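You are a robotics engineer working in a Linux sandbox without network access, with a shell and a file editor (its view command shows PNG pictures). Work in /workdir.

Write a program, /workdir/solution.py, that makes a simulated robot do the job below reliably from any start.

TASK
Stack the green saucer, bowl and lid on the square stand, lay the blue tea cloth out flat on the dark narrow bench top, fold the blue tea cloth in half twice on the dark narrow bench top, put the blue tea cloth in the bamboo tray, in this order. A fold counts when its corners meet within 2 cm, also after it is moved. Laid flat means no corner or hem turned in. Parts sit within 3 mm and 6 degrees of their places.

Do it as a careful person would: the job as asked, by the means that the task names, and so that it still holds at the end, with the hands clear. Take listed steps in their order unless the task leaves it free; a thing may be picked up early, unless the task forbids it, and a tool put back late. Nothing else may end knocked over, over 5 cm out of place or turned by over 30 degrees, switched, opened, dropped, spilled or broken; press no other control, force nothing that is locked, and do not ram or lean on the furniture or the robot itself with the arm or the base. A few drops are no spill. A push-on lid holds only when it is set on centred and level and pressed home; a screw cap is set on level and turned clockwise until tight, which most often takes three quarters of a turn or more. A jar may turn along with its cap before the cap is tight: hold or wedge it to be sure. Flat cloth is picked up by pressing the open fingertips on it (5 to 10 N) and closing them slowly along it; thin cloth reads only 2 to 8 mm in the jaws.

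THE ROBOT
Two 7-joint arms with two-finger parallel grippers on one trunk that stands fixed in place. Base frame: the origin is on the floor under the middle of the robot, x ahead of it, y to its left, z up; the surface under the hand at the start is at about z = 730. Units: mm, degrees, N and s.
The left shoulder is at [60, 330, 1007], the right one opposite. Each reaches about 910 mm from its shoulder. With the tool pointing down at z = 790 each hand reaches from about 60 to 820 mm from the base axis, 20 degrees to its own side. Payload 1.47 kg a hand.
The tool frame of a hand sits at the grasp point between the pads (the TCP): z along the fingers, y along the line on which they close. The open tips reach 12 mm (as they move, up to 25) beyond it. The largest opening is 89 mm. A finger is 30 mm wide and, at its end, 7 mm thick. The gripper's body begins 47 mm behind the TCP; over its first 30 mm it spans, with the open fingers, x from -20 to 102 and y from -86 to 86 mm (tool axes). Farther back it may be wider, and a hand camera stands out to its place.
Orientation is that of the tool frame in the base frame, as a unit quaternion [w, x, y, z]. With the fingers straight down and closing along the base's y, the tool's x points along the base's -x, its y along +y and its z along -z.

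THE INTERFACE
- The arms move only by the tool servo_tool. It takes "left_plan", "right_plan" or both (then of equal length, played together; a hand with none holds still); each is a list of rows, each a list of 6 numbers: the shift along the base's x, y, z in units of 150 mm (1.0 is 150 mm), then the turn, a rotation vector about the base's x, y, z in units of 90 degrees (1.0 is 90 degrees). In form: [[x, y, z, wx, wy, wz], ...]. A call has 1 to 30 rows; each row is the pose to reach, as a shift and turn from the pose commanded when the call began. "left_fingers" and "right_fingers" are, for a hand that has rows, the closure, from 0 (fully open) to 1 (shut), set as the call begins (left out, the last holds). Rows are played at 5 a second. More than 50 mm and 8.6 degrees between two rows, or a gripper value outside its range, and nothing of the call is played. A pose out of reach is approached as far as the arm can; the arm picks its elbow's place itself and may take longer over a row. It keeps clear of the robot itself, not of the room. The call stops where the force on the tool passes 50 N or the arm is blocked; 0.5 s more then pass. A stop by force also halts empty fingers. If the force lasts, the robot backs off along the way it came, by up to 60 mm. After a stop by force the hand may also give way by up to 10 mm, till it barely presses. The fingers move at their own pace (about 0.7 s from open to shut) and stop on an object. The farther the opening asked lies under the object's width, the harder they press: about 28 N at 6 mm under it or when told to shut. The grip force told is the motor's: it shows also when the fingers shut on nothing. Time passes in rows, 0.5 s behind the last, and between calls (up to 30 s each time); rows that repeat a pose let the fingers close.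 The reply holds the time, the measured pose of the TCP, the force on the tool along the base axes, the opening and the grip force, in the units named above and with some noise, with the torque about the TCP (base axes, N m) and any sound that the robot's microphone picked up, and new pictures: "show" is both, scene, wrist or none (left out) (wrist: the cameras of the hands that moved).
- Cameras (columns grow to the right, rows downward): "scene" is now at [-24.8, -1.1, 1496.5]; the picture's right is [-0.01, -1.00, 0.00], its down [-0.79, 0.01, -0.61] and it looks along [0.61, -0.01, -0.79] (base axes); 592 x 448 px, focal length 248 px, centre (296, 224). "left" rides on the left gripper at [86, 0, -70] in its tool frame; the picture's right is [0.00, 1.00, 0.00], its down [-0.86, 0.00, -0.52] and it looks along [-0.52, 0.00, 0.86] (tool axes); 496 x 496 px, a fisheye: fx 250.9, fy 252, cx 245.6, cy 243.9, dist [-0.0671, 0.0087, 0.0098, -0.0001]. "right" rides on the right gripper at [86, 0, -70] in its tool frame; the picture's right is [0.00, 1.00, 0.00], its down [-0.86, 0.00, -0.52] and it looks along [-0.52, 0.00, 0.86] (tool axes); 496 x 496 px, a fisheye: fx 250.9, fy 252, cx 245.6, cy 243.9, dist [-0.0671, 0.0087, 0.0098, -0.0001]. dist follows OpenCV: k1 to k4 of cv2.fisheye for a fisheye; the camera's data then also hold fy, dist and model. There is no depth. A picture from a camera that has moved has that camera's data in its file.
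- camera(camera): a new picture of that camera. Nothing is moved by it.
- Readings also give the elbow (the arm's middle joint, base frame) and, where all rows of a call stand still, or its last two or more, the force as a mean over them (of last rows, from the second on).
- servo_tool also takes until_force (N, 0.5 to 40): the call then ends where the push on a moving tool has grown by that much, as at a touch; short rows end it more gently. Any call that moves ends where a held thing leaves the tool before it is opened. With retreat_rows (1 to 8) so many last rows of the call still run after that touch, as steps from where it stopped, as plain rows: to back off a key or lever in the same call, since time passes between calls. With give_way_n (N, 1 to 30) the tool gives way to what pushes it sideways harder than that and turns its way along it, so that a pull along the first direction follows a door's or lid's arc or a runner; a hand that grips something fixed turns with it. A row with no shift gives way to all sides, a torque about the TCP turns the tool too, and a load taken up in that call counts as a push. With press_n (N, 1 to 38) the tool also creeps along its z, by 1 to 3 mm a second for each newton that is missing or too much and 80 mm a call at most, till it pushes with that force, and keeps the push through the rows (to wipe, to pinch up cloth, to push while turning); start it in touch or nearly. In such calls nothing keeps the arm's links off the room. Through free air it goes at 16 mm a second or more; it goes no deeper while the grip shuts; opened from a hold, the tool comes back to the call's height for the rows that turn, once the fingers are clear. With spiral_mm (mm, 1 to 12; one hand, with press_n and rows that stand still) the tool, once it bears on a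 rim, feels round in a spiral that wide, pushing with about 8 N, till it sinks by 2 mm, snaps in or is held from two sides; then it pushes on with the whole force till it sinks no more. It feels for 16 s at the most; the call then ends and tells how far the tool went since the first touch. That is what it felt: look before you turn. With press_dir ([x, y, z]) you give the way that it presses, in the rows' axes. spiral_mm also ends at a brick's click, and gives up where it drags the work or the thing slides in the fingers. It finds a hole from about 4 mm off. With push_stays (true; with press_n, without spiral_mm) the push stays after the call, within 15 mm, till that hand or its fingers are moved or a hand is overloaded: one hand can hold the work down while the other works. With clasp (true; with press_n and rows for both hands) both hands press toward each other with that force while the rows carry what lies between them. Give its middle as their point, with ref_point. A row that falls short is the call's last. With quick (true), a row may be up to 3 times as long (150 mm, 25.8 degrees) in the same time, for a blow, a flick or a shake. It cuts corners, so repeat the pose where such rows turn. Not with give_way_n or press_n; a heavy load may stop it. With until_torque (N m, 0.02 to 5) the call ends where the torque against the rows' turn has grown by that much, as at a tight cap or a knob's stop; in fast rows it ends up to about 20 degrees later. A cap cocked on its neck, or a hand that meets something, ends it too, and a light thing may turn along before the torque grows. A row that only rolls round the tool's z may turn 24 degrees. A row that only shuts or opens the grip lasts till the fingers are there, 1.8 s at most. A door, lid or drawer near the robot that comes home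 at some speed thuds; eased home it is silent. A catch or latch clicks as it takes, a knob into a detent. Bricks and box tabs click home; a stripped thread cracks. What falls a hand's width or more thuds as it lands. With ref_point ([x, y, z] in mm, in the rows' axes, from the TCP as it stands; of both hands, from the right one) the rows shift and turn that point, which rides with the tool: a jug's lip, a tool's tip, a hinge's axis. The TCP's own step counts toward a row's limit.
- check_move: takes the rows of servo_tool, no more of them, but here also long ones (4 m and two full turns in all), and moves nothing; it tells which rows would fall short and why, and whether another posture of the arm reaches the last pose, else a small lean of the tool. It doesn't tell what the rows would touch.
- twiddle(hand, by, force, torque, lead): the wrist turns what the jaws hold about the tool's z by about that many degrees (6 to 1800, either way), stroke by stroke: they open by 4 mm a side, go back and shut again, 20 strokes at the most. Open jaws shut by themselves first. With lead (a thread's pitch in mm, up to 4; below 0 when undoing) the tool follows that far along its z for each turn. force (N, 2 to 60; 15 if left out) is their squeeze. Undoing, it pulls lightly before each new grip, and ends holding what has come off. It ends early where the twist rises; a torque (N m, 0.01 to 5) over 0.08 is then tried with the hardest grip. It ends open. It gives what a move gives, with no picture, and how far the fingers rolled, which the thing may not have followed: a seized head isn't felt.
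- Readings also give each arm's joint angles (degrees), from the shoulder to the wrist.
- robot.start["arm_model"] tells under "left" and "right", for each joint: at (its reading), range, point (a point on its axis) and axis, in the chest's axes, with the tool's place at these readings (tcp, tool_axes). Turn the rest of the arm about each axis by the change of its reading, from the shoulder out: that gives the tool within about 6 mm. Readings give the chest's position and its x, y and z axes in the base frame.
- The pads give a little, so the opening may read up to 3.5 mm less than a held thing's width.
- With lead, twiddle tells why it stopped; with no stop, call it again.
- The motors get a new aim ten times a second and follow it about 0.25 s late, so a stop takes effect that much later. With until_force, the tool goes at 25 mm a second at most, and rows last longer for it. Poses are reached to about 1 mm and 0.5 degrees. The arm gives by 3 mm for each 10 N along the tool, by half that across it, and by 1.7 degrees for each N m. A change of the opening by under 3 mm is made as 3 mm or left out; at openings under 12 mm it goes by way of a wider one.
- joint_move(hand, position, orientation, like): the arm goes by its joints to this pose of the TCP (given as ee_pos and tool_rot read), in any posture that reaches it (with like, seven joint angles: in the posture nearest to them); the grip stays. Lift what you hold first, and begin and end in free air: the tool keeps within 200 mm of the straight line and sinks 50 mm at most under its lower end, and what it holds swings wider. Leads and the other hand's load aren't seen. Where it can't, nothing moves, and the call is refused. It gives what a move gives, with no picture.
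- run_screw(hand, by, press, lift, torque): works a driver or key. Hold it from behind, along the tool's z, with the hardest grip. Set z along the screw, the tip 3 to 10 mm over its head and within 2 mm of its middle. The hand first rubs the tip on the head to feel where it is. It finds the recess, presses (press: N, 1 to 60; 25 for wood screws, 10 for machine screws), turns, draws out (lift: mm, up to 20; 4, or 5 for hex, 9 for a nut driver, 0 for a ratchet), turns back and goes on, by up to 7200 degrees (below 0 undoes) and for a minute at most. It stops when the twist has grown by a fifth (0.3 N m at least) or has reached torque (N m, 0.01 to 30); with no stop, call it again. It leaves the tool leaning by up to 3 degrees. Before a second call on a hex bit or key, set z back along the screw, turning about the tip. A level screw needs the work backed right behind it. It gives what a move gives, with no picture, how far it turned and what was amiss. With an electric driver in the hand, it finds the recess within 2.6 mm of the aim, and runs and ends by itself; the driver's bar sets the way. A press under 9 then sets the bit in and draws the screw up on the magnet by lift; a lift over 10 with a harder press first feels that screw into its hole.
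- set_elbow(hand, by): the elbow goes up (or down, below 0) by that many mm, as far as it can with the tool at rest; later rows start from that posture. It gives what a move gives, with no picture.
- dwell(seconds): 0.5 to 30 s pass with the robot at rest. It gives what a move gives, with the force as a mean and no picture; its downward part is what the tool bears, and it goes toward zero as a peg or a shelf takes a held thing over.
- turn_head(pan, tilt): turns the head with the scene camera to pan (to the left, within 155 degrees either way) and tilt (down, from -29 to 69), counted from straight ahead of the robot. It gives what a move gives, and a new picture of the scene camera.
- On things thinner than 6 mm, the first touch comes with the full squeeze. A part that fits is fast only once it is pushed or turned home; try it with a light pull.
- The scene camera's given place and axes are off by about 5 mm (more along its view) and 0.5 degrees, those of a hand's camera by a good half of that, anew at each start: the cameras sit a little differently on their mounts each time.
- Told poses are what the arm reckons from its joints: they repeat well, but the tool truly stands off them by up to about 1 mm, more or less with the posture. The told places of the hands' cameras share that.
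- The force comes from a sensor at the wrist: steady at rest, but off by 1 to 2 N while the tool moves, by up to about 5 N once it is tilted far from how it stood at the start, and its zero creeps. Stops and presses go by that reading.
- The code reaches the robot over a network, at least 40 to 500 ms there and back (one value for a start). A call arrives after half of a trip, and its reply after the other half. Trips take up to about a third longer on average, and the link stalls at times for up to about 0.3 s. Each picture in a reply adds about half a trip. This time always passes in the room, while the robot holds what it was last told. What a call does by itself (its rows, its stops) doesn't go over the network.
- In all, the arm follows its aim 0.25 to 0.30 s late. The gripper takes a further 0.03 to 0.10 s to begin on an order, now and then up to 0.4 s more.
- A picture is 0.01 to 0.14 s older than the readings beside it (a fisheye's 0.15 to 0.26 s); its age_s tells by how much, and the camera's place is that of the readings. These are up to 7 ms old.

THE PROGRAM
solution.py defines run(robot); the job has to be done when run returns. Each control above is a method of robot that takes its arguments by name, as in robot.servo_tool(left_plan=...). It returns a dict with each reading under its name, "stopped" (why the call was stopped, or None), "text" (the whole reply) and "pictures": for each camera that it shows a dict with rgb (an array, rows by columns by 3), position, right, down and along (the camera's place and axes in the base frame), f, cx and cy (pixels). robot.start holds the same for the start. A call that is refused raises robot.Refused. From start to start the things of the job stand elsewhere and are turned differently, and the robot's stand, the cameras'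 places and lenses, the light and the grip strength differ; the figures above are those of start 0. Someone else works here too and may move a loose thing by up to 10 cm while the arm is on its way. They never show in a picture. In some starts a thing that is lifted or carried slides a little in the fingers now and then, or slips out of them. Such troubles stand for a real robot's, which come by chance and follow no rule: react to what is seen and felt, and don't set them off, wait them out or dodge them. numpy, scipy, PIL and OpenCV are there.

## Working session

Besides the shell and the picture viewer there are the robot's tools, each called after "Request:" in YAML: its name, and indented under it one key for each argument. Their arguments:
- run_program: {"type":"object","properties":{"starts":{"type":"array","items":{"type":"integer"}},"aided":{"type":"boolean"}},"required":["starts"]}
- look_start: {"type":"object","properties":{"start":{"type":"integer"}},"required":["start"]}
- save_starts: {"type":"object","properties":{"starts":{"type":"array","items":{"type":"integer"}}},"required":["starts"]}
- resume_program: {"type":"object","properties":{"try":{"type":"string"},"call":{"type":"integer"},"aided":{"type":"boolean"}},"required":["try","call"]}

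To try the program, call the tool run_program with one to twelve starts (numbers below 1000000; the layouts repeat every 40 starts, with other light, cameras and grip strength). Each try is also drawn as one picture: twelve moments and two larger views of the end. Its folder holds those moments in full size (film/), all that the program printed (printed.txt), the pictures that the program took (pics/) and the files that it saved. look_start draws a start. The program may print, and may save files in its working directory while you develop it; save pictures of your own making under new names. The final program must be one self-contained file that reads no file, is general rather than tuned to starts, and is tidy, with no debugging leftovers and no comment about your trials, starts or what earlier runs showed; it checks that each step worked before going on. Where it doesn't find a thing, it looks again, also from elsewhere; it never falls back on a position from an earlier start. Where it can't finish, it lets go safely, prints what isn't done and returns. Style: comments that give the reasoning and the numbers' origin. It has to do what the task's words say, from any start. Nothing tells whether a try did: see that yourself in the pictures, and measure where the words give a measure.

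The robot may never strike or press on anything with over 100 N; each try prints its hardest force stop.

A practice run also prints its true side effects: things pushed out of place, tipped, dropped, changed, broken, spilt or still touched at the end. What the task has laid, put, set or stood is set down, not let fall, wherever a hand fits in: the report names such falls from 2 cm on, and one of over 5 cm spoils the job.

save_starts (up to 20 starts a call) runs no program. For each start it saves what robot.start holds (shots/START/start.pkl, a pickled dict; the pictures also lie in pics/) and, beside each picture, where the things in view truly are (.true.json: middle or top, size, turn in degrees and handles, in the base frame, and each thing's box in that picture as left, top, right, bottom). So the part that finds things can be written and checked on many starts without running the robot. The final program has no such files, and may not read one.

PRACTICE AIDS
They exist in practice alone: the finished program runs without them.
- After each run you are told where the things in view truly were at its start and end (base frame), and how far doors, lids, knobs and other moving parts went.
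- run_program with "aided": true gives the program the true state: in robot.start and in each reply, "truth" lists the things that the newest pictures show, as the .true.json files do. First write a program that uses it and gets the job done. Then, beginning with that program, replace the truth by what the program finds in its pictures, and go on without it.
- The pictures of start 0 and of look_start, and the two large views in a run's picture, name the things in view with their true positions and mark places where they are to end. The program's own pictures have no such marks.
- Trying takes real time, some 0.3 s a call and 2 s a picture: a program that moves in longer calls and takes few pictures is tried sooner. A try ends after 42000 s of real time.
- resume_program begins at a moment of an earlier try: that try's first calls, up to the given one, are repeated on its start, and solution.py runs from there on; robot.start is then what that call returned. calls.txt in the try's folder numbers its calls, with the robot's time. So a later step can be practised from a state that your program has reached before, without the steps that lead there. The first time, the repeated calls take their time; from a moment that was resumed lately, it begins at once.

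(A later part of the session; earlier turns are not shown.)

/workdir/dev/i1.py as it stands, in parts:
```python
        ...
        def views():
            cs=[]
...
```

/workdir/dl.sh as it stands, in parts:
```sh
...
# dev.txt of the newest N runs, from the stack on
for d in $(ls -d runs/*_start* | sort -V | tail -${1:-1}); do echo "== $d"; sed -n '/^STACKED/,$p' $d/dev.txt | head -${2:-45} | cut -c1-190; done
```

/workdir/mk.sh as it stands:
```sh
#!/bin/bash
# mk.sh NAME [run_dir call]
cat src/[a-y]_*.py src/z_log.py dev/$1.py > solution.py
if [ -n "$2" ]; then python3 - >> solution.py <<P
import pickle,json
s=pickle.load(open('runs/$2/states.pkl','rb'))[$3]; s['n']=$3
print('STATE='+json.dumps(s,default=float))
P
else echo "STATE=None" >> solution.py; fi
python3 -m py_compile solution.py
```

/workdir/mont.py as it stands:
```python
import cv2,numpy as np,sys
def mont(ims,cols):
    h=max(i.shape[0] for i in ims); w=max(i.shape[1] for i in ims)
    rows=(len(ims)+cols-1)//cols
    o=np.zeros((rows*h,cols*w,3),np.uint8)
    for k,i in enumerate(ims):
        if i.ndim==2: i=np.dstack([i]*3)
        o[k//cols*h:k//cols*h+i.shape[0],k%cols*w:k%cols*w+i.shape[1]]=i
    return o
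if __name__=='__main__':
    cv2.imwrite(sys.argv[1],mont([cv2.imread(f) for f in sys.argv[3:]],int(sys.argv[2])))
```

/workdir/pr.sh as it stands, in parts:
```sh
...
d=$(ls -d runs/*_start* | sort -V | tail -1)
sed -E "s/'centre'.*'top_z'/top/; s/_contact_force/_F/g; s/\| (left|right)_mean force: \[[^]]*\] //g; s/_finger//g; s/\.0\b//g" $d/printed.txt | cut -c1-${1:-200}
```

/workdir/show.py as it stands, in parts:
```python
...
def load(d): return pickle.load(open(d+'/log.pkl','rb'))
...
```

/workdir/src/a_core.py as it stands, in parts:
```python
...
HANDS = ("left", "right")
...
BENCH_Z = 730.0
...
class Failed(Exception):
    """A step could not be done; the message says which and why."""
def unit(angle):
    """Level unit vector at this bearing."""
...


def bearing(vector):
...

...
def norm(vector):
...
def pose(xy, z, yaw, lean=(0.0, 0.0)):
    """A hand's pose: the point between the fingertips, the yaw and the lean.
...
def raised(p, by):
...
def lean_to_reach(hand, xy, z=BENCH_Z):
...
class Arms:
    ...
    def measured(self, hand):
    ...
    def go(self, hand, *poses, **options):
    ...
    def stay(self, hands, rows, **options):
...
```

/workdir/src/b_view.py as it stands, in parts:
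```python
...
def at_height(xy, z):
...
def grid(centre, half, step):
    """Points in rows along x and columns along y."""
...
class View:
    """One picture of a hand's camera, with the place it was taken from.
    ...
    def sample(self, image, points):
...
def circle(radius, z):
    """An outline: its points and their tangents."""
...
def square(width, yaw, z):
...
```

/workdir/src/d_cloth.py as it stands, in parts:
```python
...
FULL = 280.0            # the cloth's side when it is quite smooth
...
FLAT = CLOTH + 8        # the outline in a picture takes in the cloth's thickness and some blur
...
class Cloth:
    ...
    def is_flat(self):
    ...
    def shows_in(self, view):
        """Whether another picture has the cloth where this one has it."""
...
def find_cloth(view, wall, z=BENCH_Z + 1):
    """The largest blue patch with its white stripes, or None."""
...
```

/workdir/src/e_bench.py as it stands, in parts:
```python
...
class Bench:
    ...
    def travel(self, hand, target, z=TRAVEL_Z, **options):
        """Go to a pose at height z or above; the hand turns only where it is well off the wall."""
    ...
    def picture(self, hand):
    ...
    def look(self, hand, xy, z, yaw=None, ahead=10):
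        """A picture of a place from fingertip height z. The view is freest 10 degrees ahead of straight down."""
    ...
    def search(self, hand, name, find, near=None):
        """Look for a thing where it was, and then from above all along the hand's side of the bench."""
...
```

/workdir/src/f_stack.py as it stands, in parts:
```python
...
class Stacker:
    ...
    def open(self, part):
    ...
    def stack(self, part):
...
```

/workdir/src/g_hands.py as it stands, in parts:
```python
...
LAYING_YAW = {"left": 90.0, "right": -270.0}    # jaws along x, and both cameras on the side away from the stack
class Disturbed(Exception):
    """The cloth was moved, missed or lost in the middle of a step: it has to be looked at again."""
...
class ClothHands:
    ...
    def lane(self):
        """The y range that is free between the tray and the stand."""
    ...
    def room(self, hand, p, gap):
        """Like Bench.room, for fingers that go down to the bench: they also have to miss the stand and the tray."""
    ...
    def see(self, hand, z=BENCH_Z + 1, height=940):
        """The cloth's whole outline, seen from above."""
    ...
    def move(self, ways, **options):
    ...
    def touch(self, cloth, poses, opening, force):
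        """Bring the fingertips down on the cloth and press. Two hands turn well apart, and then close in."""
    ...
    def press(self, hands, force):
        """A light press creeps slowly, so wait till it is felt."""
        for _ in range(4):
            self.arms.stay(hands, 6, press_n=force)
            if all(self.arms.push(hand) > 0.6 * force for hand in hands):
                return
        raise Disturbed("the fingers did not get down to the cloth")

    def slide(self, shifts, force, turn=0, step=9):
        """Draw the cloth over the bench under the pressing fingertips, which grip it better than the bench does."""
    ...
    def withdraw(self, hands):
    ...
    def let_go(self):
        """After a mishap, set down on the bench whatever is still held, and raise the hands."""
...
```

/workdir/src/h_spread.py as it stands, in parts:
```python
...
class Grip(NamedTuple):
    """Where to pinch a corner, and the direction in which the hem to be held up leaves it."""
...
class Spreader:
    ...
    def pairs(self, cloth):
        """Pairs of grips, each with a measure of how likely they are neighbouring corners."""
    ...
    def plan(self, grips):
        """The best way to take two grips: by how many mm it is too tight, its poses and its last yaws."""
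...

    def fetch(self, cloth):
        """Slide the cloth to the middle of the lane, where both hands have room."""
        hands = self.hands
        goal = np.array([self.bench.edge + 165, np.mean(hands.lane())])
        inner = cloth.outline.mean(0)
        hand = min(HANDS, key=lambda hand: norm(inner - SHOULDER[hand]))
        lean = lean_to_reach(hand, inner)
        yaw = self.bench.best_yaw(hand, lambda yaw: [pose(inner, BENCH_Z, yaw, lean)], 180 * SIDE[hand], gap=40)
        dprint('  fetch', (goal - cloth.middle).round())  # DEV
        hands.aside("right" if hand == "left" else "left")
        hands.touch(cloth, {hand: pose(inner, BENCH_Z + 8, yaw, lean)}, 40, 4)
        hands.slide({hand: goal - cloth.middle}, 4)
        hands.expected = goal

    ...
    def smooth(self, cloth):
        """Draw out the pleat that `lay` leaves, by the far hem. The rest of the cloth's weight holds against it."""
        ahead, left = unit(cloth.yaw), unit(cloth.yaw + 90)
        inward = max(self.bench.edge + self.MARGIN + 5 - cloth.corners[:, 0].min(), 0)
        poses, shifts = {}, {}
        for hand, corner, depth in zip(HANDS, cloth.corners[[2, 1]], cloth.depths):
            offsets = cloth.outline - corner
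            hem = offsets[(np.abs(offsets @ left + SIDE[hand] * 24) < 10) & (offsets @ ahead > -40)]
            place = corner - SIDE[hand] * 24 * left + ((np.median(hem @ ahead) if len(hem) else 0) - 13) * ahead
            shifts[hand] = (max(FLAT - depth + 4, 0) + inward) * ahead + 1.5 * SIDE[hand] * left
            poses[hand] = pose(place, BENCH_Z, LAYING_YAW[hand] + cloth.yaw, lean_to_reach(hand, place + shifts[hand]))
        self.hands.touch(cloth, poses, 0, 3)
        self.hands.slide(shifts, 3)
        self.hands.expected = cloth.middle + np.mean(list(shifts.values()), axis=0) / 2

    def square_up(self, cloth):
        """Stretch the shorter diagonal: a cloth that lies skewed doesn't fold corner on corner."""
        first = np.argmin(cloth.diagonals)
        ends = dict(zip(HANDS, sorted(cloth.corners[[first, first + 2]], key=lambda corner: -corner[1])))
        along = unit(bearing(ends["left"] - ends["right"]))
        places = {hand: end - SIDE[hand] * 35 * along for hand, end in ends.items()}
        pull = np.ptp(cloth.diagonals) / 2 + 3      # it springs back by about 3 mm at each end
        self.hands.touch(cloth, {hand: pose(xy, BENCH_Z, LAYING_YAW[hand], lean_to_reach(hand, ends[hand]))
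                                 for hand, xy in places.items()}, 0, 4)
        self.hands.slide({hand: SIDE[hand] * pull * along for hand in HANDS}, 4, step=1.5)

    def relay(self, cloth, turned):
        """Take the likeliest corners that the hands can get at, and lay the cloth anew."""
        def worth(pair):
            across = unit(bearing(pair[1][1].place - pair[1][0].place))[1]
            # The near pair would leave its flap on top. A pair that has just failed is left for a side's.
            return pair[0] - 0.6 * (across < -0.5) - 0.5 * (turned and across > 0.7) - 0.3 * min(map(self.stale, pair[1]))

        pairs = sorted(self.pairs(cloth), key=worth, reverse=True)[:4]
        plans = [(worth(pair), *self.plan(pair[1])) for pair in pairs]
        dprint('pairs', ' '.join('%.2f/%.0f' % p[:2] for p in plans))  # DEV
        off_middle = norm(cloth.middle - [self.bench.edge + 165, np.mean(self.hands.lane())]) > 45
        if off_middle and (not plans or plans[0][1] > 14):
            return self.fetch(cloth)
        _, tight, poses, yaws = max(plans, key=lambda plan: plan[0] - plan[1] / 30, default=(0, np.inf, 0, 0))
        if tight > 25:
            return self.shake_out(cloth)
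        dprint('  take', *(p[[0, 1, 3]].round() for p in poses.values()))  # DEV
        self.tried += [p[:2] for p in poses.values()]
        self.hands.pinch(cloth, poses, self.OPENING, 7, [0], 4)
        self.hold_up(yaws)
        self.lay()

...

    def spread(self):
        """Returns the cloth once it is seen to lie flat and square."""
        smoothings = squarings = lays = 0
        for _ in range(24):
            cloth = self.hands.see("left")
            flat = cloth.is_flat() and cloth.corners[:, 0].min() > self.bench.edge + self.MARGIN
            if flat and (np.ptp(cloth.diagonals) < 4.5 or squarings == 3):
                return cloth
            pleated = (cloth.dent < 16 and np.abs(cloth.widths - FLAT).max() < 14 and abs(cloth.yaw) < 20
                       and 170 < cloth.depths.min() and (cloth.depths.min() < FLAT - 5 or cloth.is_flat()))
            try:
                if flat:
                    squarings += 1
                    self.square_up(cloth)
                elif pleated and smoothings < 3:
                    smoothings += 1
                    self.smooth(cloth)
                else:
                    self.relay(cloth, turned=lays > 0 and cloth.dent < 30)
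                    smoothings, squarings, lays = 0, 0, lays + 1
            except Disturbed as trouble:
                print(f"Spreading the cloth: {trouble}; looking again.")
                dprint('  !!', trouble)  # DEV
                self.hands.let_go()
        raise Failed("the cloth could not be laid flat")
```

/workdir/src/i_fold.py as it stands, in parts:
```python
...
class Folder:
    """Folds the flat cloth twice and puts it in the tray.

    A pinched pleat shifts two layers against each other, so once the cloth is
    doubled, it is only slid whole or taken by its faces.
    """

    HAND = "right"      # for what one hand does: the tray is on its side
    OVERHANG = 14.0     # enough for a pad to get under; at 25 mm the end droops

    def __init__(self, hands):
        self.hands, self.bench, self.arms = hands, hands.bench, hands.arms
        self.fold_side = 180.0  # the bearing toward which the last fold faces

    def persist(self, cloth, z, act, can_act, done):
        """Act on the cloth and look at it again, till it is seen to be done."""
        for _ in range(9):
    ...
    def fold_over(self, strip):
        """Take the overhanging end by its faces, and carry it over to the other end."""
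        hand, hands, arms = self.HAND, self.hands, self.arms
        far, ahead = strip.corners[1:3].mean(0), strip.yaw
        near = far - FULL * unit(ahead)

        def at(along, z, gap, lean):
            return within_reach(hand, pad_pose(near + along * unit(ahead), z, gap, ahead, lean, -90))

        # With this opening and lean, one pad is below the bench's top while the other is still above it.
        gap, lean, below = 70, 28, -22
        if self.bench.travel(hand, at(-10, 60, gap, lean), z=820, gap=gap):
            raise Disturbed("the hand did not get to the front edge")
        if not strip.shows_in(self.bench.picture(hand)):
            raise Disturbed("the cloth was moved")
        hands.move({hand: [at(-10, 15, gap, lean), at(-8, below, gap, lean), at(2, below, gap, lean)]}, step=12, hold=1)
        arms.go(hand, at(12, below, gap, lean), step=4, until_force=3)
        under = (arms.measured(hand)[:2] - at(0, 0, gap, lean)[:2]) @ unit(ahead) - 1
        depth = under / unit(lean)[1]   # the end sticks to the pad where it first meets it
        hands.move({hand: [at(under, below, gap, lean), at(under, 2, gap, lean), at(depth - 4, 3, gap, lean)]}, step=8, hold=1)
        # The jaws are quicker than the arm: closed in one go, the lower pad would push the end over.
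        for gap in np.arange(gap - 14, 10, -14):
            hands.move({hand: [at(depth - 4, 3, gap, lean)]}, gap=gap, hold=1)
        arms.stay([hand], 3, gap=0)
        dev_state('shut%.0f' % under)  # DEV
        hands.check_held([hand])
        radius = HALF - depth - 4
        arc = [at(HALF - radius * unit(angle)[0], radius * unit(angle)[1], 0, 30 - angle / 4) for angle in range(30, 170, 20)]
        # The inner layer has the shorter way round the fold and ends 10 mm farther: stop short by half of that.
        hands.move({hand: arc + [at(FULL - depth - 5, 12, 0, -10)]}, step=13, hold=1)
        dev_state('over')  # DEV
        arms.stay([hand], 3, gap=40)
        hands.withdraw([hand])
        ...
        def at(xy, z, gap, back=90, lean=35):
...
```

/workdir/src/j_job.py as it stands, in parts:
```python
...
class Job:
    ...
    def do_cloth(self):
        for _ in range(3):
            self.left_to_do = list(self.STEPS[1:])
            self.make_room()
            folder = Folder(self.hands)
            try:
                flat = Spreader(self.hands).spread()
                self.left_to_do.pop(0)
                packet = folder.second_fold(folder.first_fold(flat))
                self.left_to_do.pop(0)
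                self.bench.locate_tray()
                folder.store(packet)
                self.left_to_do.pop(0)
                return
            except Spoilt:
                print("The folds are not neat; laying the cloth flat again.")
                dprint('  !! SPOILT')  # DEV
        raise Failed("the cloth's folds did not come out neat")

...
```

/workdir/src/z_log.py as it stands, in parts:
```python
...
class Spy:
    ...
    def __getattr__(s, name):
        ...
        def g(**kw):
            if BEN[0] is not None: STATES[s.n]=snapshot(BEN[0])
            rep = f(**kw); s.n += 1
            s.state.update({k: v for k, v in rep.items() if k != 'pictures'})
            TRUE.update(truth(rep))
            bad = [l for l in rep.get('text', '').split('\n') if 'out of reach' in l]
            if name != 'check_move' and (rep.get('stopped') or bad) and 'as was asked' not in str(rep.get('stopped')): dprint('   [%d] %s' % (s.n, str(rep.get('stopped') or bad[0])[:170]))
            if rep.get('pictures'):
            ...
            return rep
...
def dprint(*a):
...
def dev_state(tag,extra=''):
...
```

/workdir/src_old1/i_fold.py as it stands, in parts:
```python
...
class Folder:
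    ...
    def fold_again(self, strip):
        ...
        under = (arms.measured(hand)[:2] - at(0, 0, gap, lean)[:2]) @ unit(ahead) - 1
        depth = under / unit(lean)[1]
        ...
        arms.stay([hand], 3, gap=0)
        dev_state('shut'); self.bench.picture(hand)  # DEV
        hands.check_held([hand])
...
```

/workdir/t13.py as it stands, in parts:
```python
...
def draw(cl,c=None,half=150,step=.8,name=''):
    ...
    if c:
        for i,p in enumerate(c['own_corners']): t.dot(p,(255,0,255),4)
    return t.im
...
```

```bash
cd /workdir; python3 - <<'P'
s=open('src/g_hands.py').read()
s=s.replace("self.arms.stay(hands, 6, press_n=force)","self.arms.stay(hands, 6, press_n=force, push_stays=True)")
open('src/g_hands.py','w').write(s)

s=open('src/h_spread.py').read()
s=s.replace("if len(hem) else 0) - 13) * ahead","if len(hem) else 0) - 17) * ahead")
a=s.index("    def square_up("); b=s.index("    def relay")
s=s[:a]+'''    def press_diagonal(self, cloth, insets):
        """Press on two opposite corners, {index: how far in}. Returns each hand's corner and the way out over it."""
        corners = dict(zip(HANDS, sorted(insets, key=lambda i: -cloth.corners[i][1])))
        ways = {hand: unit(bearing(cloth.corners[i] - cloth.corners[i - 2])) for hand, i in corners.items()}
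        self.hands.touch(cloth, {hand: pose(cloth.corners[i] - insets[i] * ways[hand], BENCH_Z, LAYING_YAW[hand],
                                            lean_to_reach(hand, cloth.corners[i])) for hand, i in corners.items()}, 0, 4)
        return corners, ways

    def square_up(self, cloth):
        """Stretch the shorter diagonal: that takes out wrinkles, and a cloth that lies skewed doesn't fold true."""
        first = np.argmin(cloth.diagonals)
        ways = self.press_diagonal(cloth, {first: 35, first + 2: 35})[1]
        # It springs back by about 3 mm at each end.
        pull = max(np.ptp(cloth.diagonals), FULL * np.sqrt(2) - 2 - cloth.diagonals[first]) / 2 + 3
        self.hands.slide({hand: pull * ways[hand] for hand in HANDS}, 4, step=1.5)

    def corner_heights(self, cloth):
        """How far the corners stand up, from their shift between two views. In one view they may well look flat."""
        bench, tips = self.bench, []
        x = np.clip(cloth.middle[0], bench.edge + 120, bench.wall - 260)
        for side in (1, -1):
            view = bench.look("left", (x + 120 * side, cloth.middle[1]), 950, LAYING_YAW["left"])
            outline = (find_cloth(view, bench.wall) or cloth).outline
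            tips.append(outline[(outline @ unit(cloth.yaw + np.arange(225, 585, 90))).argmax(0)])
        return norm(tips[0] - tips[1]) * (view.place[2] - BENCH_Z) / 240

    def stroke(self, cloth, corner):
        """Stroke a corner that stands up outward and press it down, while the other hand holds the cloth."""
        corners, ways = self.press_diagonal(cloth, {corner: 65, (corner + 2) % 4: 35})
        hand = min(corners, key=lambda hand: corners[hand] != corner)
        skimming = raised(self.arms.at[hand], 2.5)
        self.hands.move({hand: [skimming, skimming + [*(52 * ways[hand]), 0, 0, 0, 0]]}, step=6)
        self.hands.press([hand], 5)
        self.hands.withdraw(HANDS)

'''+s[b:]
s=s.replace('''        off_middle = norm(cloth.middle - [self.bench.edge + 165, np.mean(self.hands.lane())]) > 45
        if off_middle and (not plans or plans[0][1] > 14):
            return self.fetch(cloth)
''','''        shift = self.middle() - cloth.middle
        if norm(shift) > 30 and (not pairs or plans[0][1] > 10 + self.plan(
                [Grip(grip.place + shift, grip.hem) for grip in pairs[0][1]])[0]):
            return self.fetch(cloth)
''')
s=s.replace('''    def fetch(self, cloth):
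        """Slide the cloth to the middle of the lane, where both hands have room."""
        hands = self.hands
        goal = np.array([self.bench.edge + 165, np.mean(hands.lane())])
''','''    def middle(self):
        """The place where both hands have the most room and reach."""
        return np.array([self.bench.edge + 165, np.mean(self.hands.lane())])

    def fetch(self, cloth):
        hands, goal = self.hands, self.middle()
''')
a=s.index("    def spread(")
s=s[:a]+'''    def improve(self, cloth):
        """Do the next thing for a cloth that lies open, but for a pleat, wrinkles or a raised corner.

        Returns whether there was nothing to do."""
        if cloth.depths.min() < FLAT - 12 or cloth.corners[:, 0].min() < self.bench.edge + self.MARGIN:
            self.smooth(cloth)
        elif not cloth.is_flat() or np.ptp(cloth.diagonals) > 4.5:
            self.square_up(cloth)
        else:
            heights = self.corner_heights(cloth)
            dprint('   heights', heights.round())  # DEV
            if heights.max() < 12:
                return True
            self.stroke(cloth, heights.argmax())
        return False

    def spread(self):
        """Returns the cloth once it is seen to lie flat and square."""
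        touches = lays = 0
        for _ in range(30):
            cloth = self.hands.see("left")
            lies_open = (cloth.dent < 16 and np.abs(cloth.widths - FLAT).max() < 16 and abs(cloth.yaw) < 20
                         and cloth.depths.min() > 170)
            try:
                if lies_open and touches < 7:
                    touches += 1
                    if self.improve(cloth):
                        return cloth
                else:
                    if lays == MAXLAYS: raise Failed('dev bound')  # DEV
                    self.relay(cloth, turned=lays > 0 and cloth.dent < 30)
                    touches, lays = 0, lays + 1
            except Disturbed as trouble:
                print(f"Spreading the cloth: {trouble}; looking again.")
                dprint('  !!', trouble)  # DEV
                self.hands.let_go()
        raise Failed("the cloth could not be laid flat")
'''
open('src/h_spread.py','w').write(s)

s=open('src/i_fold.py').read()
s=s.replace("OVERHANG = 14.0 ","OVERHANG = 13.0 ")
a=s.index("        # With this opening and lean"); b=s.index("        arms.stay([hand], 3, gap=0)")
s=s[:a]+'''        # The lean brings one pad below the bench's top while the other is still above it. Where the bench is near
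        # the robot's body, there is only room to lean less and to close higher up.
        lean, closing = (np.interp(self.bench.edge, (205, 255), ends) for ends in ((14, 28), (18, 3)))
        gap, slope = 86, np.tan(np.radians(lean))
        below = max(5 - gap * unit(lean)[1], -22)
        if self.bench.travel(hand, at(-9 - 50 * slope, 60, gap, lean), z=820, gap=gap):
            raise Disturbed("the hand did not get to the front edge")
        if not strip.shows_in(self.bench.picture(hand)):
            raise Disturbed("the cloth was moved")
        arms.go(hand, at(-9, 10, gap, lean), at(-12 + (10 - below) * slope, below, gap, lean), step=8, hold=1)
        arms.go(hand, at((2 - below) * slope + 1, below, gap, lean), step=3, until_force=3)
        under = (arms.measured(hand)[:2] - at(0, 0, gap, lean)[:2]) @ unit(ahead) - 1
        depth = min(under / unit(lean)[1], 2 - below)   # the end sticks to the pad where it first meets it
        hands.move({hand: [at(under, below, gap, lean), at(under + 2, 2, gap, lean), at(21, closing, gap, lean)]}, step=6, hold=1)
        dev_state('up%.0f' % under); self.bench.picture(hand)  # DEV
        # The jaws are quicker than the arm: closed in one go, the lower pad would push the end over.
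        for gap in np.linspace(gap, 14, 6)[1:]:
            arms.go(hand, at(21, closing, gap, lean), gap=gap, hold=1)
'''+s[b:]
s=s.replace("dev_state('shut%.0f' % under)  # DEV","dev_state('shut'); self.bench.picture(hand)  # DEV")
open('src/i_fold.py','w').write(s)
s=open('src/j_job.py').read()
s=s.replace("dprint('  !! SPOILT')  # DEV","dprint('  !! SPOILT'); raise Failed('dev bound')  # DEV")
open('src/j_job.py','w').write(s)
open('src/z_log.py','a').write("MAXLAYS=5\n")
P
cat > sm.py <<'P'
# sm.py [run number]: one line a try
import sys,glob,re
n=sys.argv[1] if len(sys.argv)>1 else sorted(glob.glob('runs/*_start*'))[-1][5:8]
for d in sorted(glob.glob('runs/%s_start*'%n),key=lambda d:int(d.split('start')[1])):
    o=[]; last=''
    try: lines=open(d+'/dev.txt').read().split('\n')
    except FileNotFoundError: print(d,'no log'); continue
    on=False
    for l in lines:
        if l.startswith('STACKED'): on=True; m=re.search(r'#(\d+) edge (\d+) lane (\S+) (\S+)',l); o.append('#%s e%s w%d'%(m[1],m[2],float(m[4])-float(m[3])))
        if not on: continue
        m=re.match(r' #(\d+) (\S+) +gap (\S+) (\S+)',l)
        if m:
            q=re.search(r'(PAIRS \d+ \d+|SPREAD \d+)',l); op=re.search(r'top(\d+) op([\d.]+)',l)
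            if m[2].startswith('see'): o.append(q[1].replace('PAIRS ','P').replace('SPREAD ','S').replace(' ','/') if q else op[2][1:] if op and op[2][0]=='0' else '1.' if op else 'see')
            elif m[2]=='shut': o.append('g'+m[4])
            elif m[2]=='END': o.append('END#%s %s'%(m[1],l.split('stack')[-1] if 'stack' in l else l.split()[-1]))
        elif l.startswith('  take'): o.append('LAY')
        elif l.startswith('  fetch'): o.append('fetch')
        elif l.startswith('  shake'): o.append('shake')
        elif l.startswith('   pushed'): o.append(l.strip())
        elif l.startswith('   heights'): o.append('h%d'%max(map(float,re.findall(r'[\d.]+',l))))
        elif l.startswith('  !!'): o.append('<'+l[5:30]+'>')
    print(d[5:].replace('_start',':'),' '.join(o),'|',open(d+'/printed.txt').read().strip().split('\n')[-1][:40])
P
./mk.sh full
```

```text
(no output)
```

Request:
run_program:
  starts: [1,2,4,6,7,8,27,32]
  aided: true

```text
start 1: the program ran to its end; ended at 311 s after 147 calls; force stops 0; side effects: none; picture: runs/062_start1/film.png
truly, at the start (base frame, mm): square brewing stand middle [482.0, 231.0, 737.0], turned -56.0 degrees; green saucer middle [543.0, 388.0, 739.0], turned 115.0 degrees; brewing bowl middle [338.0, 314.0, 753.0], turned 161.0 degrees; brewing bowl lid middle [320.0, 195.0, 743.0], turned -113.0 degrees; blue tea cloth middle [406.0, 15.0, 746.0], its own corners [[394.0, -30.0, 731.0], [380.0, 67.0, 732.0], [483.0, 100.0, 731.0], [424.0, -120.0, 731.0]], 35% lying open; dark narrow bench top top [424.0, -265.0, 730.0], turned -90.0 degrees; cloth tray top [400.0, -255.0, 735.0], turned -90.0 degrees; bamboo tray middle [400.0, -255.0, 739.0], turned -90.0 degrees
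truly, at the end (base frame, mm): square brewing stand middle [482.0, 231.0, 737.0], turned -56.0 degrees; green saucer middle [481.0, 231.0, 748.0], turned 161.0 degrees; brewing bowl middle [481.0, 232.0, 767.0], turned 161.0 degrees; brewing bowl lid middle [481.0, 231.0, 797.0], turned -113.0 degrees; blue tea cloth middle [375.0, -2.0, 742.0], its own corners [[364.0, -42.0, 731.0], [307.0, -16.0, 735.0], [296.0, -10.0, 735.0], [463.0, -29.0, 733.0]], 34% lying open; dark narrow bench top top [424.0, -265.0, 730.0], turned -90.0 degrees; cloth tray top [400.0, -255.0, 735.0], turned -90.0 degrees; upper lantern storey middle [310.0, -455.0, 750.0], turned -90.0 degrees; bamboo tray middle [400.0, -255.0, 739.0], turned -90.0 degrees; large lantern roof middle [435.0, -500.0, 753.0], turned -90.0 degrees; finished pagoda lantern middle [578.0, -530.0, 869.0], turned -90.0 degrees; lantern floor middle [310.0, -555.0, 745.0], turned -90.0 degrees; frog finial middle [300.0, -670.0, 746.0], turned -90.0 degrees; lantern plinth middle [440.0, -680.0, 748.0], turned -90.0 degrees
Spreading the cloth: the cloth was moved; looking again.
Stopping: dev bound.
Not done: lay the cloth flat; fold the cloth twice; put the cloth in the tray.

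start 2: the program ran to its end; ended at 263 s after 137 calls; force stops 0; side effects: none; picture: runs/062_start2/film.png
truly, at the start (base frame, mm): square brewing stand middle [672.0, 284.0, 737.0], turned 116.0 degrees; green saucer middle [727.0, 459.0, 739.0], turned -75.0 degrees; brewing bowl middle [538.0, 424.0, 753.0], turned -180.0 degrees; brewing bowl lid middle [502.0, 169.0, 743.0], turned -29.0 degrees; blue tea cloth middle [722.0, 45.0, 746.0], its own corners [[710.0, 3.0, 731.0], [691.0, 120.0, 732.0], [833.0, 89.0, 731.0], [754.0, -59.0, 731.0]], 29% lying open; dark narrow bench top top [624.0, -215.0, 730.0], turned -90.0 degrees; cloth tray top [600.0, -205.0, 735.0], turned -90.0 degrees; bamboo tray middle [600.0, -205.0, 739.0], turned -90.0 degrees; upper lantern storey middle [510.0, -405.0, 750.0], turned -90.0 degrees
truly, at the end (base frame, mm): square brewing stand middle [672.0, 284.0, 737.0], turned 116.0 degrees; green saucer middle [672.0, 285.0, 748.0], turned -75.0 degrees; brewing bowl middle [673.0, 284.0, 767.0], turned -180.0 degrees; brewing bowl lid middle [673.0, 284.0, 797.0], turned -29.0 degrees; blue tea cloth middle [633.0, -24.0, 744.0], its own corners [[616.0, 46.0, 733.0], [630.0, 25.0, 731.0], [553.0, -2.0, 743.0], [569.0, 17.0, 746.0]], 28% lying open; dark narrow bench top top [624.0, -215.0, 730.0], turned -90.0 degrees; cloth tray top [600.0, -205.0, 735.0], turned -90.0 degrees; upper lantern storey middle [510.0, -405.0, 750.0], turned -90.0 degrees; lantern floor middle [510.0, -505.0, 745.0], turned -90.0 degrees; bamboo tray middle [600.0, -205.0, 739.0], turned -90.0 degrees; large lantern roof middle [635.0, -450.0, 753.0], turned -90.0 degrees; frog finial middle [500.0,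 -620.0, 746.0], turned -90.0 degrees
Stopping: dev bound.
Not done: lay the cloth flat; fold the cloth twice; put the cloth in the tray.

start 4: the program ran to its end; ended at 480 s after 225 calls; force stops 1, the hardest at 50 N; side effects: none; picture: runs/062_start4/film.png
truly, at the start (base frame, mm): square brewing stand middle [576.0, 270.0, 737.0], turned 6.0 degrees; green saucer middle [664.0, 407.0, 739.0], turned 100.0 degrees; brewing bowl middle [414.0, 398.0, 753.0], turned -10.0 degrees; brewing bowl lid middle [348.0, 291.0, 743.0], turned 38.0 degrees; blue tea cloth middle [550.0, 13.0, 746.0], its own corners [[522.0, -42.0, 731.0], [506.0, 76.0, 732.0], [651.0, 80.0, 731.0], [545.0, -110.0, 731.0]], 32% lying open; dark narrow bench top top [524.0, -265.0, 730.0], turned -90.0 degrees; cloth tray top [500.0, -255.0, 735.0], turned -90.0 degrees; bamboo tray middle [500.0, -255.0, 739.0], turned -90.0 degrees; upper lantern storey middle [410.0, -455.0, 750.0], turned -90.0 degrees; large lantern roof middle [535.0, -500.0, 753.0], turned -90.0 degrees; finished pagoda lantern middle [678.0, -530.0, 869.0], turned -90.0 degrees; lantern floor middle [410.0, -555.0, 745.0], turned -90.0 degrees
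truly, at the end (base frame, mm): square brewing stand middle [576.0, 270.0, 737.0], turned 6.0 degrees; green saucer middle [576.0, 269.0, 748.0], turned 161.0 degrees; brewing bowl middle [575.0, 268.0, 767.0], turned -11.0 degrees; brewing bowl lid middle [575.0, 269.0, 797.0], turned 38.0 degrees; blue tea cloth middle [503.0, -5.0, 743.0], its own corners [[538.0, 49.0, 738.0], [472.0, 76.0, 731.0], [416.0, 37.0, 731.0], [470.0, -98.0, 738.0]], 28% lying open; dark narrow bench top top [524.0, -265.0, 730.0], turned -90.0 degrees; cloth tray top [500.0, -256.0, 735.0], turned -90.0 degrees; upper lantern storey middle [410.0, -455.0, 750.0], turned -90.0 degrees; large lantern roof middle [535.0, -500.0, 753.0], turned -90.0 degrees; bamboo tray middle [500.0, -256.0, 739.0], turned -90.0 degrees; lantern floor middle [410.0, -555.0, 745.0], turned -90.0 degrees; finished pagoda lantern middle [678.0, -530.0, 869.0], turned -90.0 degrees; frog finial middle [400.0, -670.0, 746.0], turned -90.0 degrees; lantern plinth middle [540.0, -680.0, 748.0], turned -90.0 degrees
Spreading the cloth: the cloth was moved; looking again.
Spreading the cloth: the arms would meet; looking again.
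Spreading the cloth: stopped in row 7 (right hand): the force on the tool passed its limit at 50 N (the readings are from after the stop); the commanded pose is now the measured one; looking again.
Spreading the cloth: the fingers are empty; looking again.
Spreading the cloth: the fingers are empty; looking again.
Stopping: dev bound.
Not done: lay the cloth flat; fold the cloth twice; put the cloth in the tray.

start 6: the program ran to its end; ended at 272 s after 142 calls; force stops 0; side effects: none; picture: runs/062_start6/film.png
truly, at the start (base frame, mm): square brewing stand middle [621.0, 270.0, 737.0], turned 74.0 degrees; green saucer middle [609.0, 428.0, 739.0], turned 171.0 degrees; brewing bowl middle [466.0, 370.0, 753.0], turned -72.0 degrees; brewing bowl lid middle [477.0, 158.0, 743.0], turned -143.0 degrees; blue tea cloth middle [649.0, 62.0, 751.0], its own corners [[614.0, 22.0, 731.0], [609.0, 139.0, 731.0], [636.0, 106.0, 773.0], [679.0, -36.0, 731.0]], 25% lying open; dark narrow bench top top [624.0, -265.0, 730.0], turned -90.0 degrees; cloth tray top [600.0, -255.0, 735.0], turned -90.0 degrees; bamboo tray middle [600.0, -255.0, 739.0], turned -90.0 degrees
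truly, at the end (base frame, mm): square brewing stand middle [621.0, 270.0, 737.0], turned 74.0 degrees; green saucer middle [620.0, 269.0, 748.0], turned 167.0 degrees; brewing bowl middle [620.0, 270.0, 767.0], turned -72.0 degrees; brewing bowl lid middle [619.0, 269.0, 797.0], turned -143.0 degrees; blue tea cloth middle [567.0, 9.0, 742.0], its own corners [[499.0, 23.0, 756.0], [505.0, -11.0, 736.0], [556.0, 10.0, 731.0], [678.0, 0.0, 733.0]], 25% lying open; dark narrow bench top top [624.0, -265.0, 730.0], turned -90.0 degrees; cloth tray top [600.0, -255.0, 735.0], turned -90.0 degrees; upper lantern storey middle [510.0, -455.0, 750.0], turned -90.0 degrees; lantern floor middle [510.0, -555.0, 745.0], turned -90.0 degrees; bamboo tray middle [600.0, -255.0, 739.0], turned -90.0 degrees; large lantern roof middle [635.0, -500.0, 753.0], turned -90.0 degrees; frog finial middle [500.0, -670.0, 746.0], turned -90.0 degrees
Stopping: dev bound.
Not done: lay the cloth flat; fold the cloth twice; put the cloth in the tray.

start 7: the program ran to its end; ended at 244 s after 139 calls; force stops 0; side effects: none; picture: runs/062_start7/film.png
truly, at the start (base frame, mm): square brewing stand middle [561.0, 273.0, 737.0], turned 167.0 degrees; green saucer middle [544.0, 406.0, 739.0], turned 86.0 degrees; brewing bowl middle [437.0, 424.0, 753.0], turned 61.0 degrees; brewing bowl lid middle [374.0, 246.0, 743.0], turned 68.0 degrees; blue tea cloth middle [604.0, 49.0, 749.0], its own corners [[589.0, 2.0, 731.0], [595.0, 115.0, 731.0], [607.0, 71.0, 773.0], [619.0, -70.0, 731.0]], 24% lying open; dark narrow bench top top [524.0, -265.0, 730.0], turned -90.0 degrees; cloth tray top [500.0, -255.0, 735.0], turned -90.0 degrees; bamboo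 tray middle [500.0, -255.0, 739.0], turned -90.0 degrees
truly, at the end (base frame, mm): square brewing stand middle [561.0, 273.0, 737.0], turned 167.0 degrees; green saucer middle [561.0, 274.0, 748.0], turned 47.0 degrees; brewing bowl middle [561.0, 274.0, 767.0], turned 61.0 degrees; brewing bowl lid middle [560.0, 275.0, 797.0], turned 68.0 degrees; blue tea cloth middle [454.0, 11.0, 750.0], its own corners [[586.0, 52.0, 742.0], [421.0, 67.0, 731.0], [404.0, -73.0, 732.0], [462.0, 49.0, 731.0]], 29% lying open; dark narrow bench top top [524.0, -265.0, 730.0], turned -90.0 degrees; cloth tray top [500.0, -255.0, 735.0], turned -90.0 degrees; upper lantern storey middle [410.0, -455.0, 750.0], turned -90.0 degrees; large lantern roof middle [535.0, -500.0, 753.0], turned -90.0 degrees; bamboo tray middle [500.0, -255.0, 739.0], turned -90.0 degrees; lantern floor middle [410.0, -555.0, 745.0], turned -90.0 degrees; finished pagoda lantern middle [678.0, -530.0, 869.0], turned -90.0 degrees; frog finial middle [400.0, -670.0, 746.0], turned -90.0 degrees; lantern plinth middle [540.0, -680.0, 748.0], turned -90.0 degrees
Stopping: dev bound.
Not done: lay the cloth flat; fold the cloth twice; put the cloth in the tray.

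start 8: the program ran to its end; ended at 295 s after 150 calls; force stops 0; side effects: none; picture: runs/062_start8/film.png
truly, at the start (base frame, mm): square brewing stand middle [477.0, 238.0, 737.0], turned 65.0 degrees; green saucer middle [620.0, 374.0, 739.0], turned 11.0 degrees; brewing bowl middle [379.0, 415.0, 753.0], turned -63.0 degrees; brewing bowl lid middle [335.0, 225.0, 743.0], turned -44.0 degrees; blue tea cloth middle [535.0, -15.0, 750.0], its own corners [[518.0, -64.0, 735.0], [502.0, 53.0, 732.0], [539.0, 30.0, 781.0], [559.0, -119.0, 731.0]], 24% lying open; dark narrow bench top top [524.0, -265.0, 730.0], turned -90.0 degrees; cloth tray top [500.0, -255.0, 735.0], turned -90.0 degrees; bamboo tray middle [500.0, -255.0, 739.0], turned -90.0 degrees; upper lantern storey middle [410.0, -455.0, 750.0], turned -90.0 degrees; lotus bud middle [427.0, 712.0, 796.0], turned -90.0 degrees
truly, at the end (base frame, mm): square brewing stand middle [477.0, 238.0, 737.0], turned 65.0 degrees; green saucer middle [476.0, 239.0, 748.0], turned 11.0 degrees; brewing bowl middle [476.0, 238.0, 767.0], turned -63.0 degrees; brewing bowl lid middle [476.0, 238.0, 797.0], turned -44.0 degrees; blue tea cloth middle [525.0, -31.0, 750.0], its own corners [[479.0, -66.0, 731.0], [486.0, -64.0, 770.0], [523.0, -42.0, 751.0], [449.0, -27.0, 769.0]], 16% lying open; dark narrow bench top top [524.0, -265.0, 730.0], turned -90.0 degrees; cloth tray top [500.0, -255.0, 735.0], turned -90.0 degrees; upper lantern storey middle [410.0, -455.0, 750.0], turned -90.0 degrees; bamboo tray middle [500.0, -255.0, 739.0], turned -90.0 degrees; lantern floor middle [410.0, -555.0, 745.0], turned -90.0 degrees; large lantern roof middle [535.0, -500.0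, 753.0], turned -90.0 degrees; finished pagoda lantern middle [677.0, -530.0, 869.0], turned -90.0 degrees; frog finial middle [400.0, -670.0, 746.0], turned -90.0 degrees
Spreading the cloth: the cloth was moved; looking again.
Stopping: dev bound.
Not done: lay the cloth flat; fold the cloth twice; put the cloth in the tray.

start 27: the program ran to its end; ended at 331 s after 151 calls; force stops 0; side effects: none; picture: runs/062_start27/film.png
truly, at the start (base frame, mm): square brewing stand middle [726.0, 199.0, 737.0], turned -67.0 degrees; green saucer middle [768.0, 401.0, 739.0], turned 50.0 degrees; brewing bowl middle [622.0, 358.0, 753.0], turned -130.0 degrees; brewing bowl lid middle [569.0, 234.0, 743.0], turned -73.0 degrees; blue tea cloth middle [777.0, 60.0, 745.0], its own corners [[768.0, 8.0, 731.0], [742.0, 120.0, 731.0], [881.0, 114.0, 731.0], [794.0, -67.0, 731.0]], 30% lying open; dark narrow bench top top [724.0, -265.0, 730.0], turned -90.0 degrees; cloth tray top [700.0, -255.0, 735.0], turned -90.0 degrees; small pink petal middle [488.0, 697.0, 769.0], turned 0.0 degrees; small pink petal middle [488.0, 765.0, 769.0], turned 0.0 degrees; small pink petal middle [558.0, 731.0, 769.0], turned 0.0 degrees; small pink petal middle [488.0, 833.0, 769.0], turned 0.0 degrees; lotus bud middle [627.0, 713.0, 796.0], turned -90.0 degrees; petal rack middle [553.0, 765.0, 740.0], turned -90.0 degrees; small pink petal middle [558.0, 799.0, 769.0], turned 0.0 degrees; seed pod middle [628.0, 825.0, 771.0], turned 90.0 degrees; bamboo tray middle [700.0, -255.0, 739.0], turned -90.0 degrees
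truly, at the end (base frame, mm): square brewing stand middle [721.0, 235.0, 737.0], turned -67.0 degrees; green saucer middle [721.0, 235.0, 748.0], turned 45.0 degrees; brewing bowl middle [721.0, 236.0, 767.0], turned -130.0 degrees; brewing bowl lid middle [721.0, 236.0, 797.0], turned -73.0 degrees; blue tea cloth middle [738.0, 8.0, 741.0], its own corners [[729.0, -120.0, 731.0], [729.0, 15.0, 746.0], [695.0, -51.0, 732.0], [672.0, 22.0, 731.0]], 34% lying open; dark narrow bench top top [724.0, -265.0, 730.0], turned -90.0 degrees; cloth tray top [700.0, -255.0, 735.0], turned -90.0 degrees; upper lantern storey middle [610.0, -455.0, 750.0], turned -90.0 degrees; lantern floor middle [610.0, -555.0, 745.0], turned -90.0 degrees; bamboo tray middle [700.0, -255.0, 739.0], turned -90.0 degrees; large lantern roof middle [735.0, -500.0, 753.0], turned -90.0 degrees; frog finial middle [600.0, -670.0, 746.0], turned -90.0 degrees; finished pagoda lantern middle [878.0, -530.0, 869.0], turned -90.0 degrees; lantern plinth middle [740.0, -680.0, 748.0], turned -90.0 degrees
Spreading the cloth: the cloth was moved; looking again.
Stopping: dev bound.
Not done: lay the cloth flat; fold the cloth twice; put the cloth in the tray.

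start 32: the program ran to its end; ended at 421 s after 200 calls; force stops 0; side effects: none; picture: runs/062_start32/film.png
truly, at the start (base frame, mm): square brewing stand middle [548.0, 199.0, 737.0], turned 180.0 degrees; green saucer middle [671.0, 455.0, 739.0], turned -135.0 degrees; brewing bowl middle [524.0, 510.0, 753.0], turned 169.0 degrees; brewing bowl lid middle [522.0, 413.0, 743.0], turned 60.0 degrees; blue tea cloth middle [741.0, 96.0, 746.0], its own corners [[746.0, 44.0, 731.0], [696.0, 150.0, 731.0], [823.0, 196.0, 731.0], [768.0, -34.0, 731.0]], 36% lying open; dark narrow bench top top [674.0, -165.0, 730.0], turned -90.0 degrees; cloth tray top [650.0, -155.0, 735.0], turned -90.0 degrees; bamboo tray middle [650.0, -155.0, 739.0], turned -90.0 degrees; upper lantern storey middle [560.0, -355.0, 750.0], turned -90.0 degrees
truly, at the end (base frame, mm): square brewing stand middle [568.0, 319.0, 737.0], turned 179.0 degrees; green saucer middle [569.0, 319.0, 748.0], turned -136.0 degrees; brewing bowl middle [569.0, 319.0, 767.0], turned 168.0 degrees; brewing bowl lid middle [569.0, 318.0, 797.0], turned 59.0 degrees; blue tea cloth middle [719.0, 80.0, 748.0], its own corners [[706.0, 58.0, 770.0], [711.0, 109.0, 730.0], [711.0, 115.0, 756.0], [625.0, 64.0, 731.0]], 20% lying open; dark narrow bench top top [674.0, -165.0, 730.0], turned -90.0 degrees; cloth tray top [650.0, -155.0, 735.0], turned -90.0 degrees; upper lantern storey middle [560.0, -355.0, 750.0], turned -90.0 degrees; lantern floor middle [560.0, -455.0, 745.0], turned -90.0 degrees; frog finial middle [550.0, -570.0, 746.0], turned -90.0 degrees; large lantern roof middle [685.0, -400.0, 753.0], turned -90.0 degrees; lantern plinth middle [689.0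, -580.0, 748.0], turned -90.0 degrees; finished pagoda lantern middle [827.0, -430.0, 869.0], turned -90.0 degrees; bamboo tray middle [650.0, -155.0, 739.0], turned -90.0 degrees; red candle middle [560.0, -690.0, 742.0], turned -90.0 degrees; lantern column middle [665.0, -705.0, 757.0], turned -90.0 degrees
Spreading the cloth: the fingers are empty; looking again.
Spreading the cloth: the cloth was moved; looking again.
Spreading the cloth: the cloth was moved; looking again.
Spreading the cloth: out of reach; looking again.
Stopping: dev bound.
Not done: lay the cloth flat; fold the cloth twice; put the cloth in the tray.
```

```bash
cd /workdir; python3 sm.py
```

```text
062:1 #71 e200 w309 .35 shake .28 shake P43/58 shake <the cloth was moved> P44/55 fetch .32 shake P10/57 fetch .34 END#147  1.0/0 1.4/0 1.0/0 real 434 | Not done: lay the cloth flat; fold the c
062:2 #73 e399 w314 .29 fetch .31 shake .32 shake P27/51 fetch P28/52 shake S82 END#137  1.0/0 1.0/0 1.0/0 real 394 | Not done: lay the cloth flat; fold the c
062:4 #71 e303 w365 .32 shake .30 LAY <the cloth was moved> .31 LAY <the arms would meet> .33 LAY .40 LAY <stopped in row 7 (right h> .40 LAY .39 LAY <the fingers are empty> .42 LAY <the fingers are empty> .33 fetch .33 shake .28 END#225  1.0/0 2.2/0 1.4/0 real 800 | Not done: lay the cloth flat; fold the c
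062:6 #73 e397 w355 .25 shake .26 fetch .27 shake P18/50 shake .24 fetch P40/55 END#142  1.4/0 1.0/0 2.2/0 real 438 | Not done: lay the cloth flat; fold the c
062:7 #71 e302 w364 .24 fetch .28 shake .26 shake P9/54 fetch P5/51 shake .29 END#139  1.0/0 1.0/0 2.2/0 real 369 | Not done: lay the cloth flat; fold the c
062:8 #71 e298 w319 .24 shake .25 shake P40/43 fetch <the cloth was moved> P38/39 shake S91 fetch S72 shake S77 END#150  1.4/0 1.0/0 1.0/0 real 510 | Not done: lay the cloth flat; fold the c
062:27 #71 e505 w280 pushed [-6. -2.] 23 .30 fetch .29 shake P32/47 shake .20 fetch <the cloth was moved> .21 fetch .21 shake .34 END#151  0.0/0 1.0/0 1.0/0 real 473 | Not done: lay the cloth flat; fold the c
062:32 #74 e454 w197 pushed [-0. -2.] 89 .36 fetch .35 LAY <the fingers are empty> .25 shake <the cloth was moved> .26 shake .30 shake .35 fetch .35 LAY <the cloth was moved> .36 LAY <out of reach> .21 shake P27/59 END#200  1.0/0 1.0/0 1.4/0 real 641 | Not done: lay the cloth flat; fold the c
```

```bash
cd /workdir; cat t13.py | head -50; cat > hv.py <<'P'
# hv.py cols size run:call ... : raw close crops of cloth looks (call 0 = first look), true corners marked
import sys,pickle,cv2,numpy as np,glob
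from mont import mont
exec(''.join(open(f).read() for f in sorted(glob.glob('src/[a-d]_*.py'))))
cols,size=map(int,sys.argv[1:3]); ims=[]
for a in sys.argv[3:]:
    r,s,*ns=a.split(':'); L=[l for l in pickle.load(open('runs/%s_start%s/log.pkl'%(r,s),'rb')) if 'see' in l]
    for l in ([L[int(n)] for n in ns] if ns else L):
        v=View(next(iter(l['pictures'].values()))); v.place=v.place+l['offset']
        t=l['truth'].get('blue tea cloth'); cl=find_cloth(v,l['truth']['dark narrow bench top']['top'][0]+222 if 'dark narrow bench top' in l['truth'] else v.place[0]+250)
        c=cl.middle; half=170; g=at_height(grid(c,half,2*half/size),731)[::-1,::-1]
        im=np.stack([v.sample(v.rgb[...,k],g) for k in(2,1,0)],-1).clip(0,255).astype(np.uint8).copy()
        px=lambda p:tuple(int(x) for x in ((c[1]+half-p[1])*size/2/half,(c[0]+half-p[0])*size/2/half))
        if t:
            for i,p in enumerate(np.array(t['own_corners'],float)):
                q=v.place+(p-v.place)*(731-v.place[2])/(p[2]-v.place[2]); cv2.circle(im,px(q),3,(0,0,255),-1); cv2.putText(im,'%d'%i+('^%d'%(p[2]-730) if p[2]>738 else ''),px(q),0,.4,(0,255,255),1)
        for tip in cl.tips(): cv2.circle(im,px(tip.place),int(3+8*tip.likeness),(0,255,0) if tip.likeness>.6 else (255,255,0),1)
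        cv2.putText(im,'%s:%s #%d'%(r,s,l['n']),(3,13),0,.45,(255,255,255),1); ims.append(cv2.resize(im,(size,size)))
cv2.imwrite('v/a.png',mont(ims,cols))
P
python3 hv.py 4 350 062:1:0 062:2:0 062:4:0 062:6:0 062:7:0 062:8:0 062:27:0 062:32:0
```

```text
from tv import *
def draw(cl,c=None,half=150,step=.8,name=''):
    t=Top(cl.view,cl.middle,half,step); t.text(name+(' whole' if cl.whole else ' cut'))
    for p in cl.outline[::4]: t.dot(p,(0,255,0),0)
    for k in cl.tips():
        t.dot(k.place,(0,255,255),2,'%.2f%s'%(k.likeness,'S' if k.striped else 'P'))
        t.line(k.place,k.place+30*k.sides[k.crossed],(0,0,255)); t.line(k.place,k.place+30*k.sides[1-k.crossed],(255,255,0))
    if c:
        for i,p in enumerate(c['own_corners']): t.dot(p,(255,0,255),4)
    return t.im
if __name__=='__main__':
  ims=[]
  for d in ['027_start0','027_start14','030_start27','030_start32','031_start46','031_start47']:
    L=load('runs/'+d); off=offset_of(L,'right')
    for e in [e for e in L if e['tag']=='heap'][1:]:
        c=e['truth']['blue tea cloth']; wall=e['truth']['dark narrow bench top']['top'][0]+222
        t0=time.time(); cl=find_cloth(View(pic(e),off),wall); ims.append(draw(cl,c,name=d))
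  print(time.time()-t0)
  cv2.imwrite('v/a.png',mont(ims,4))
```

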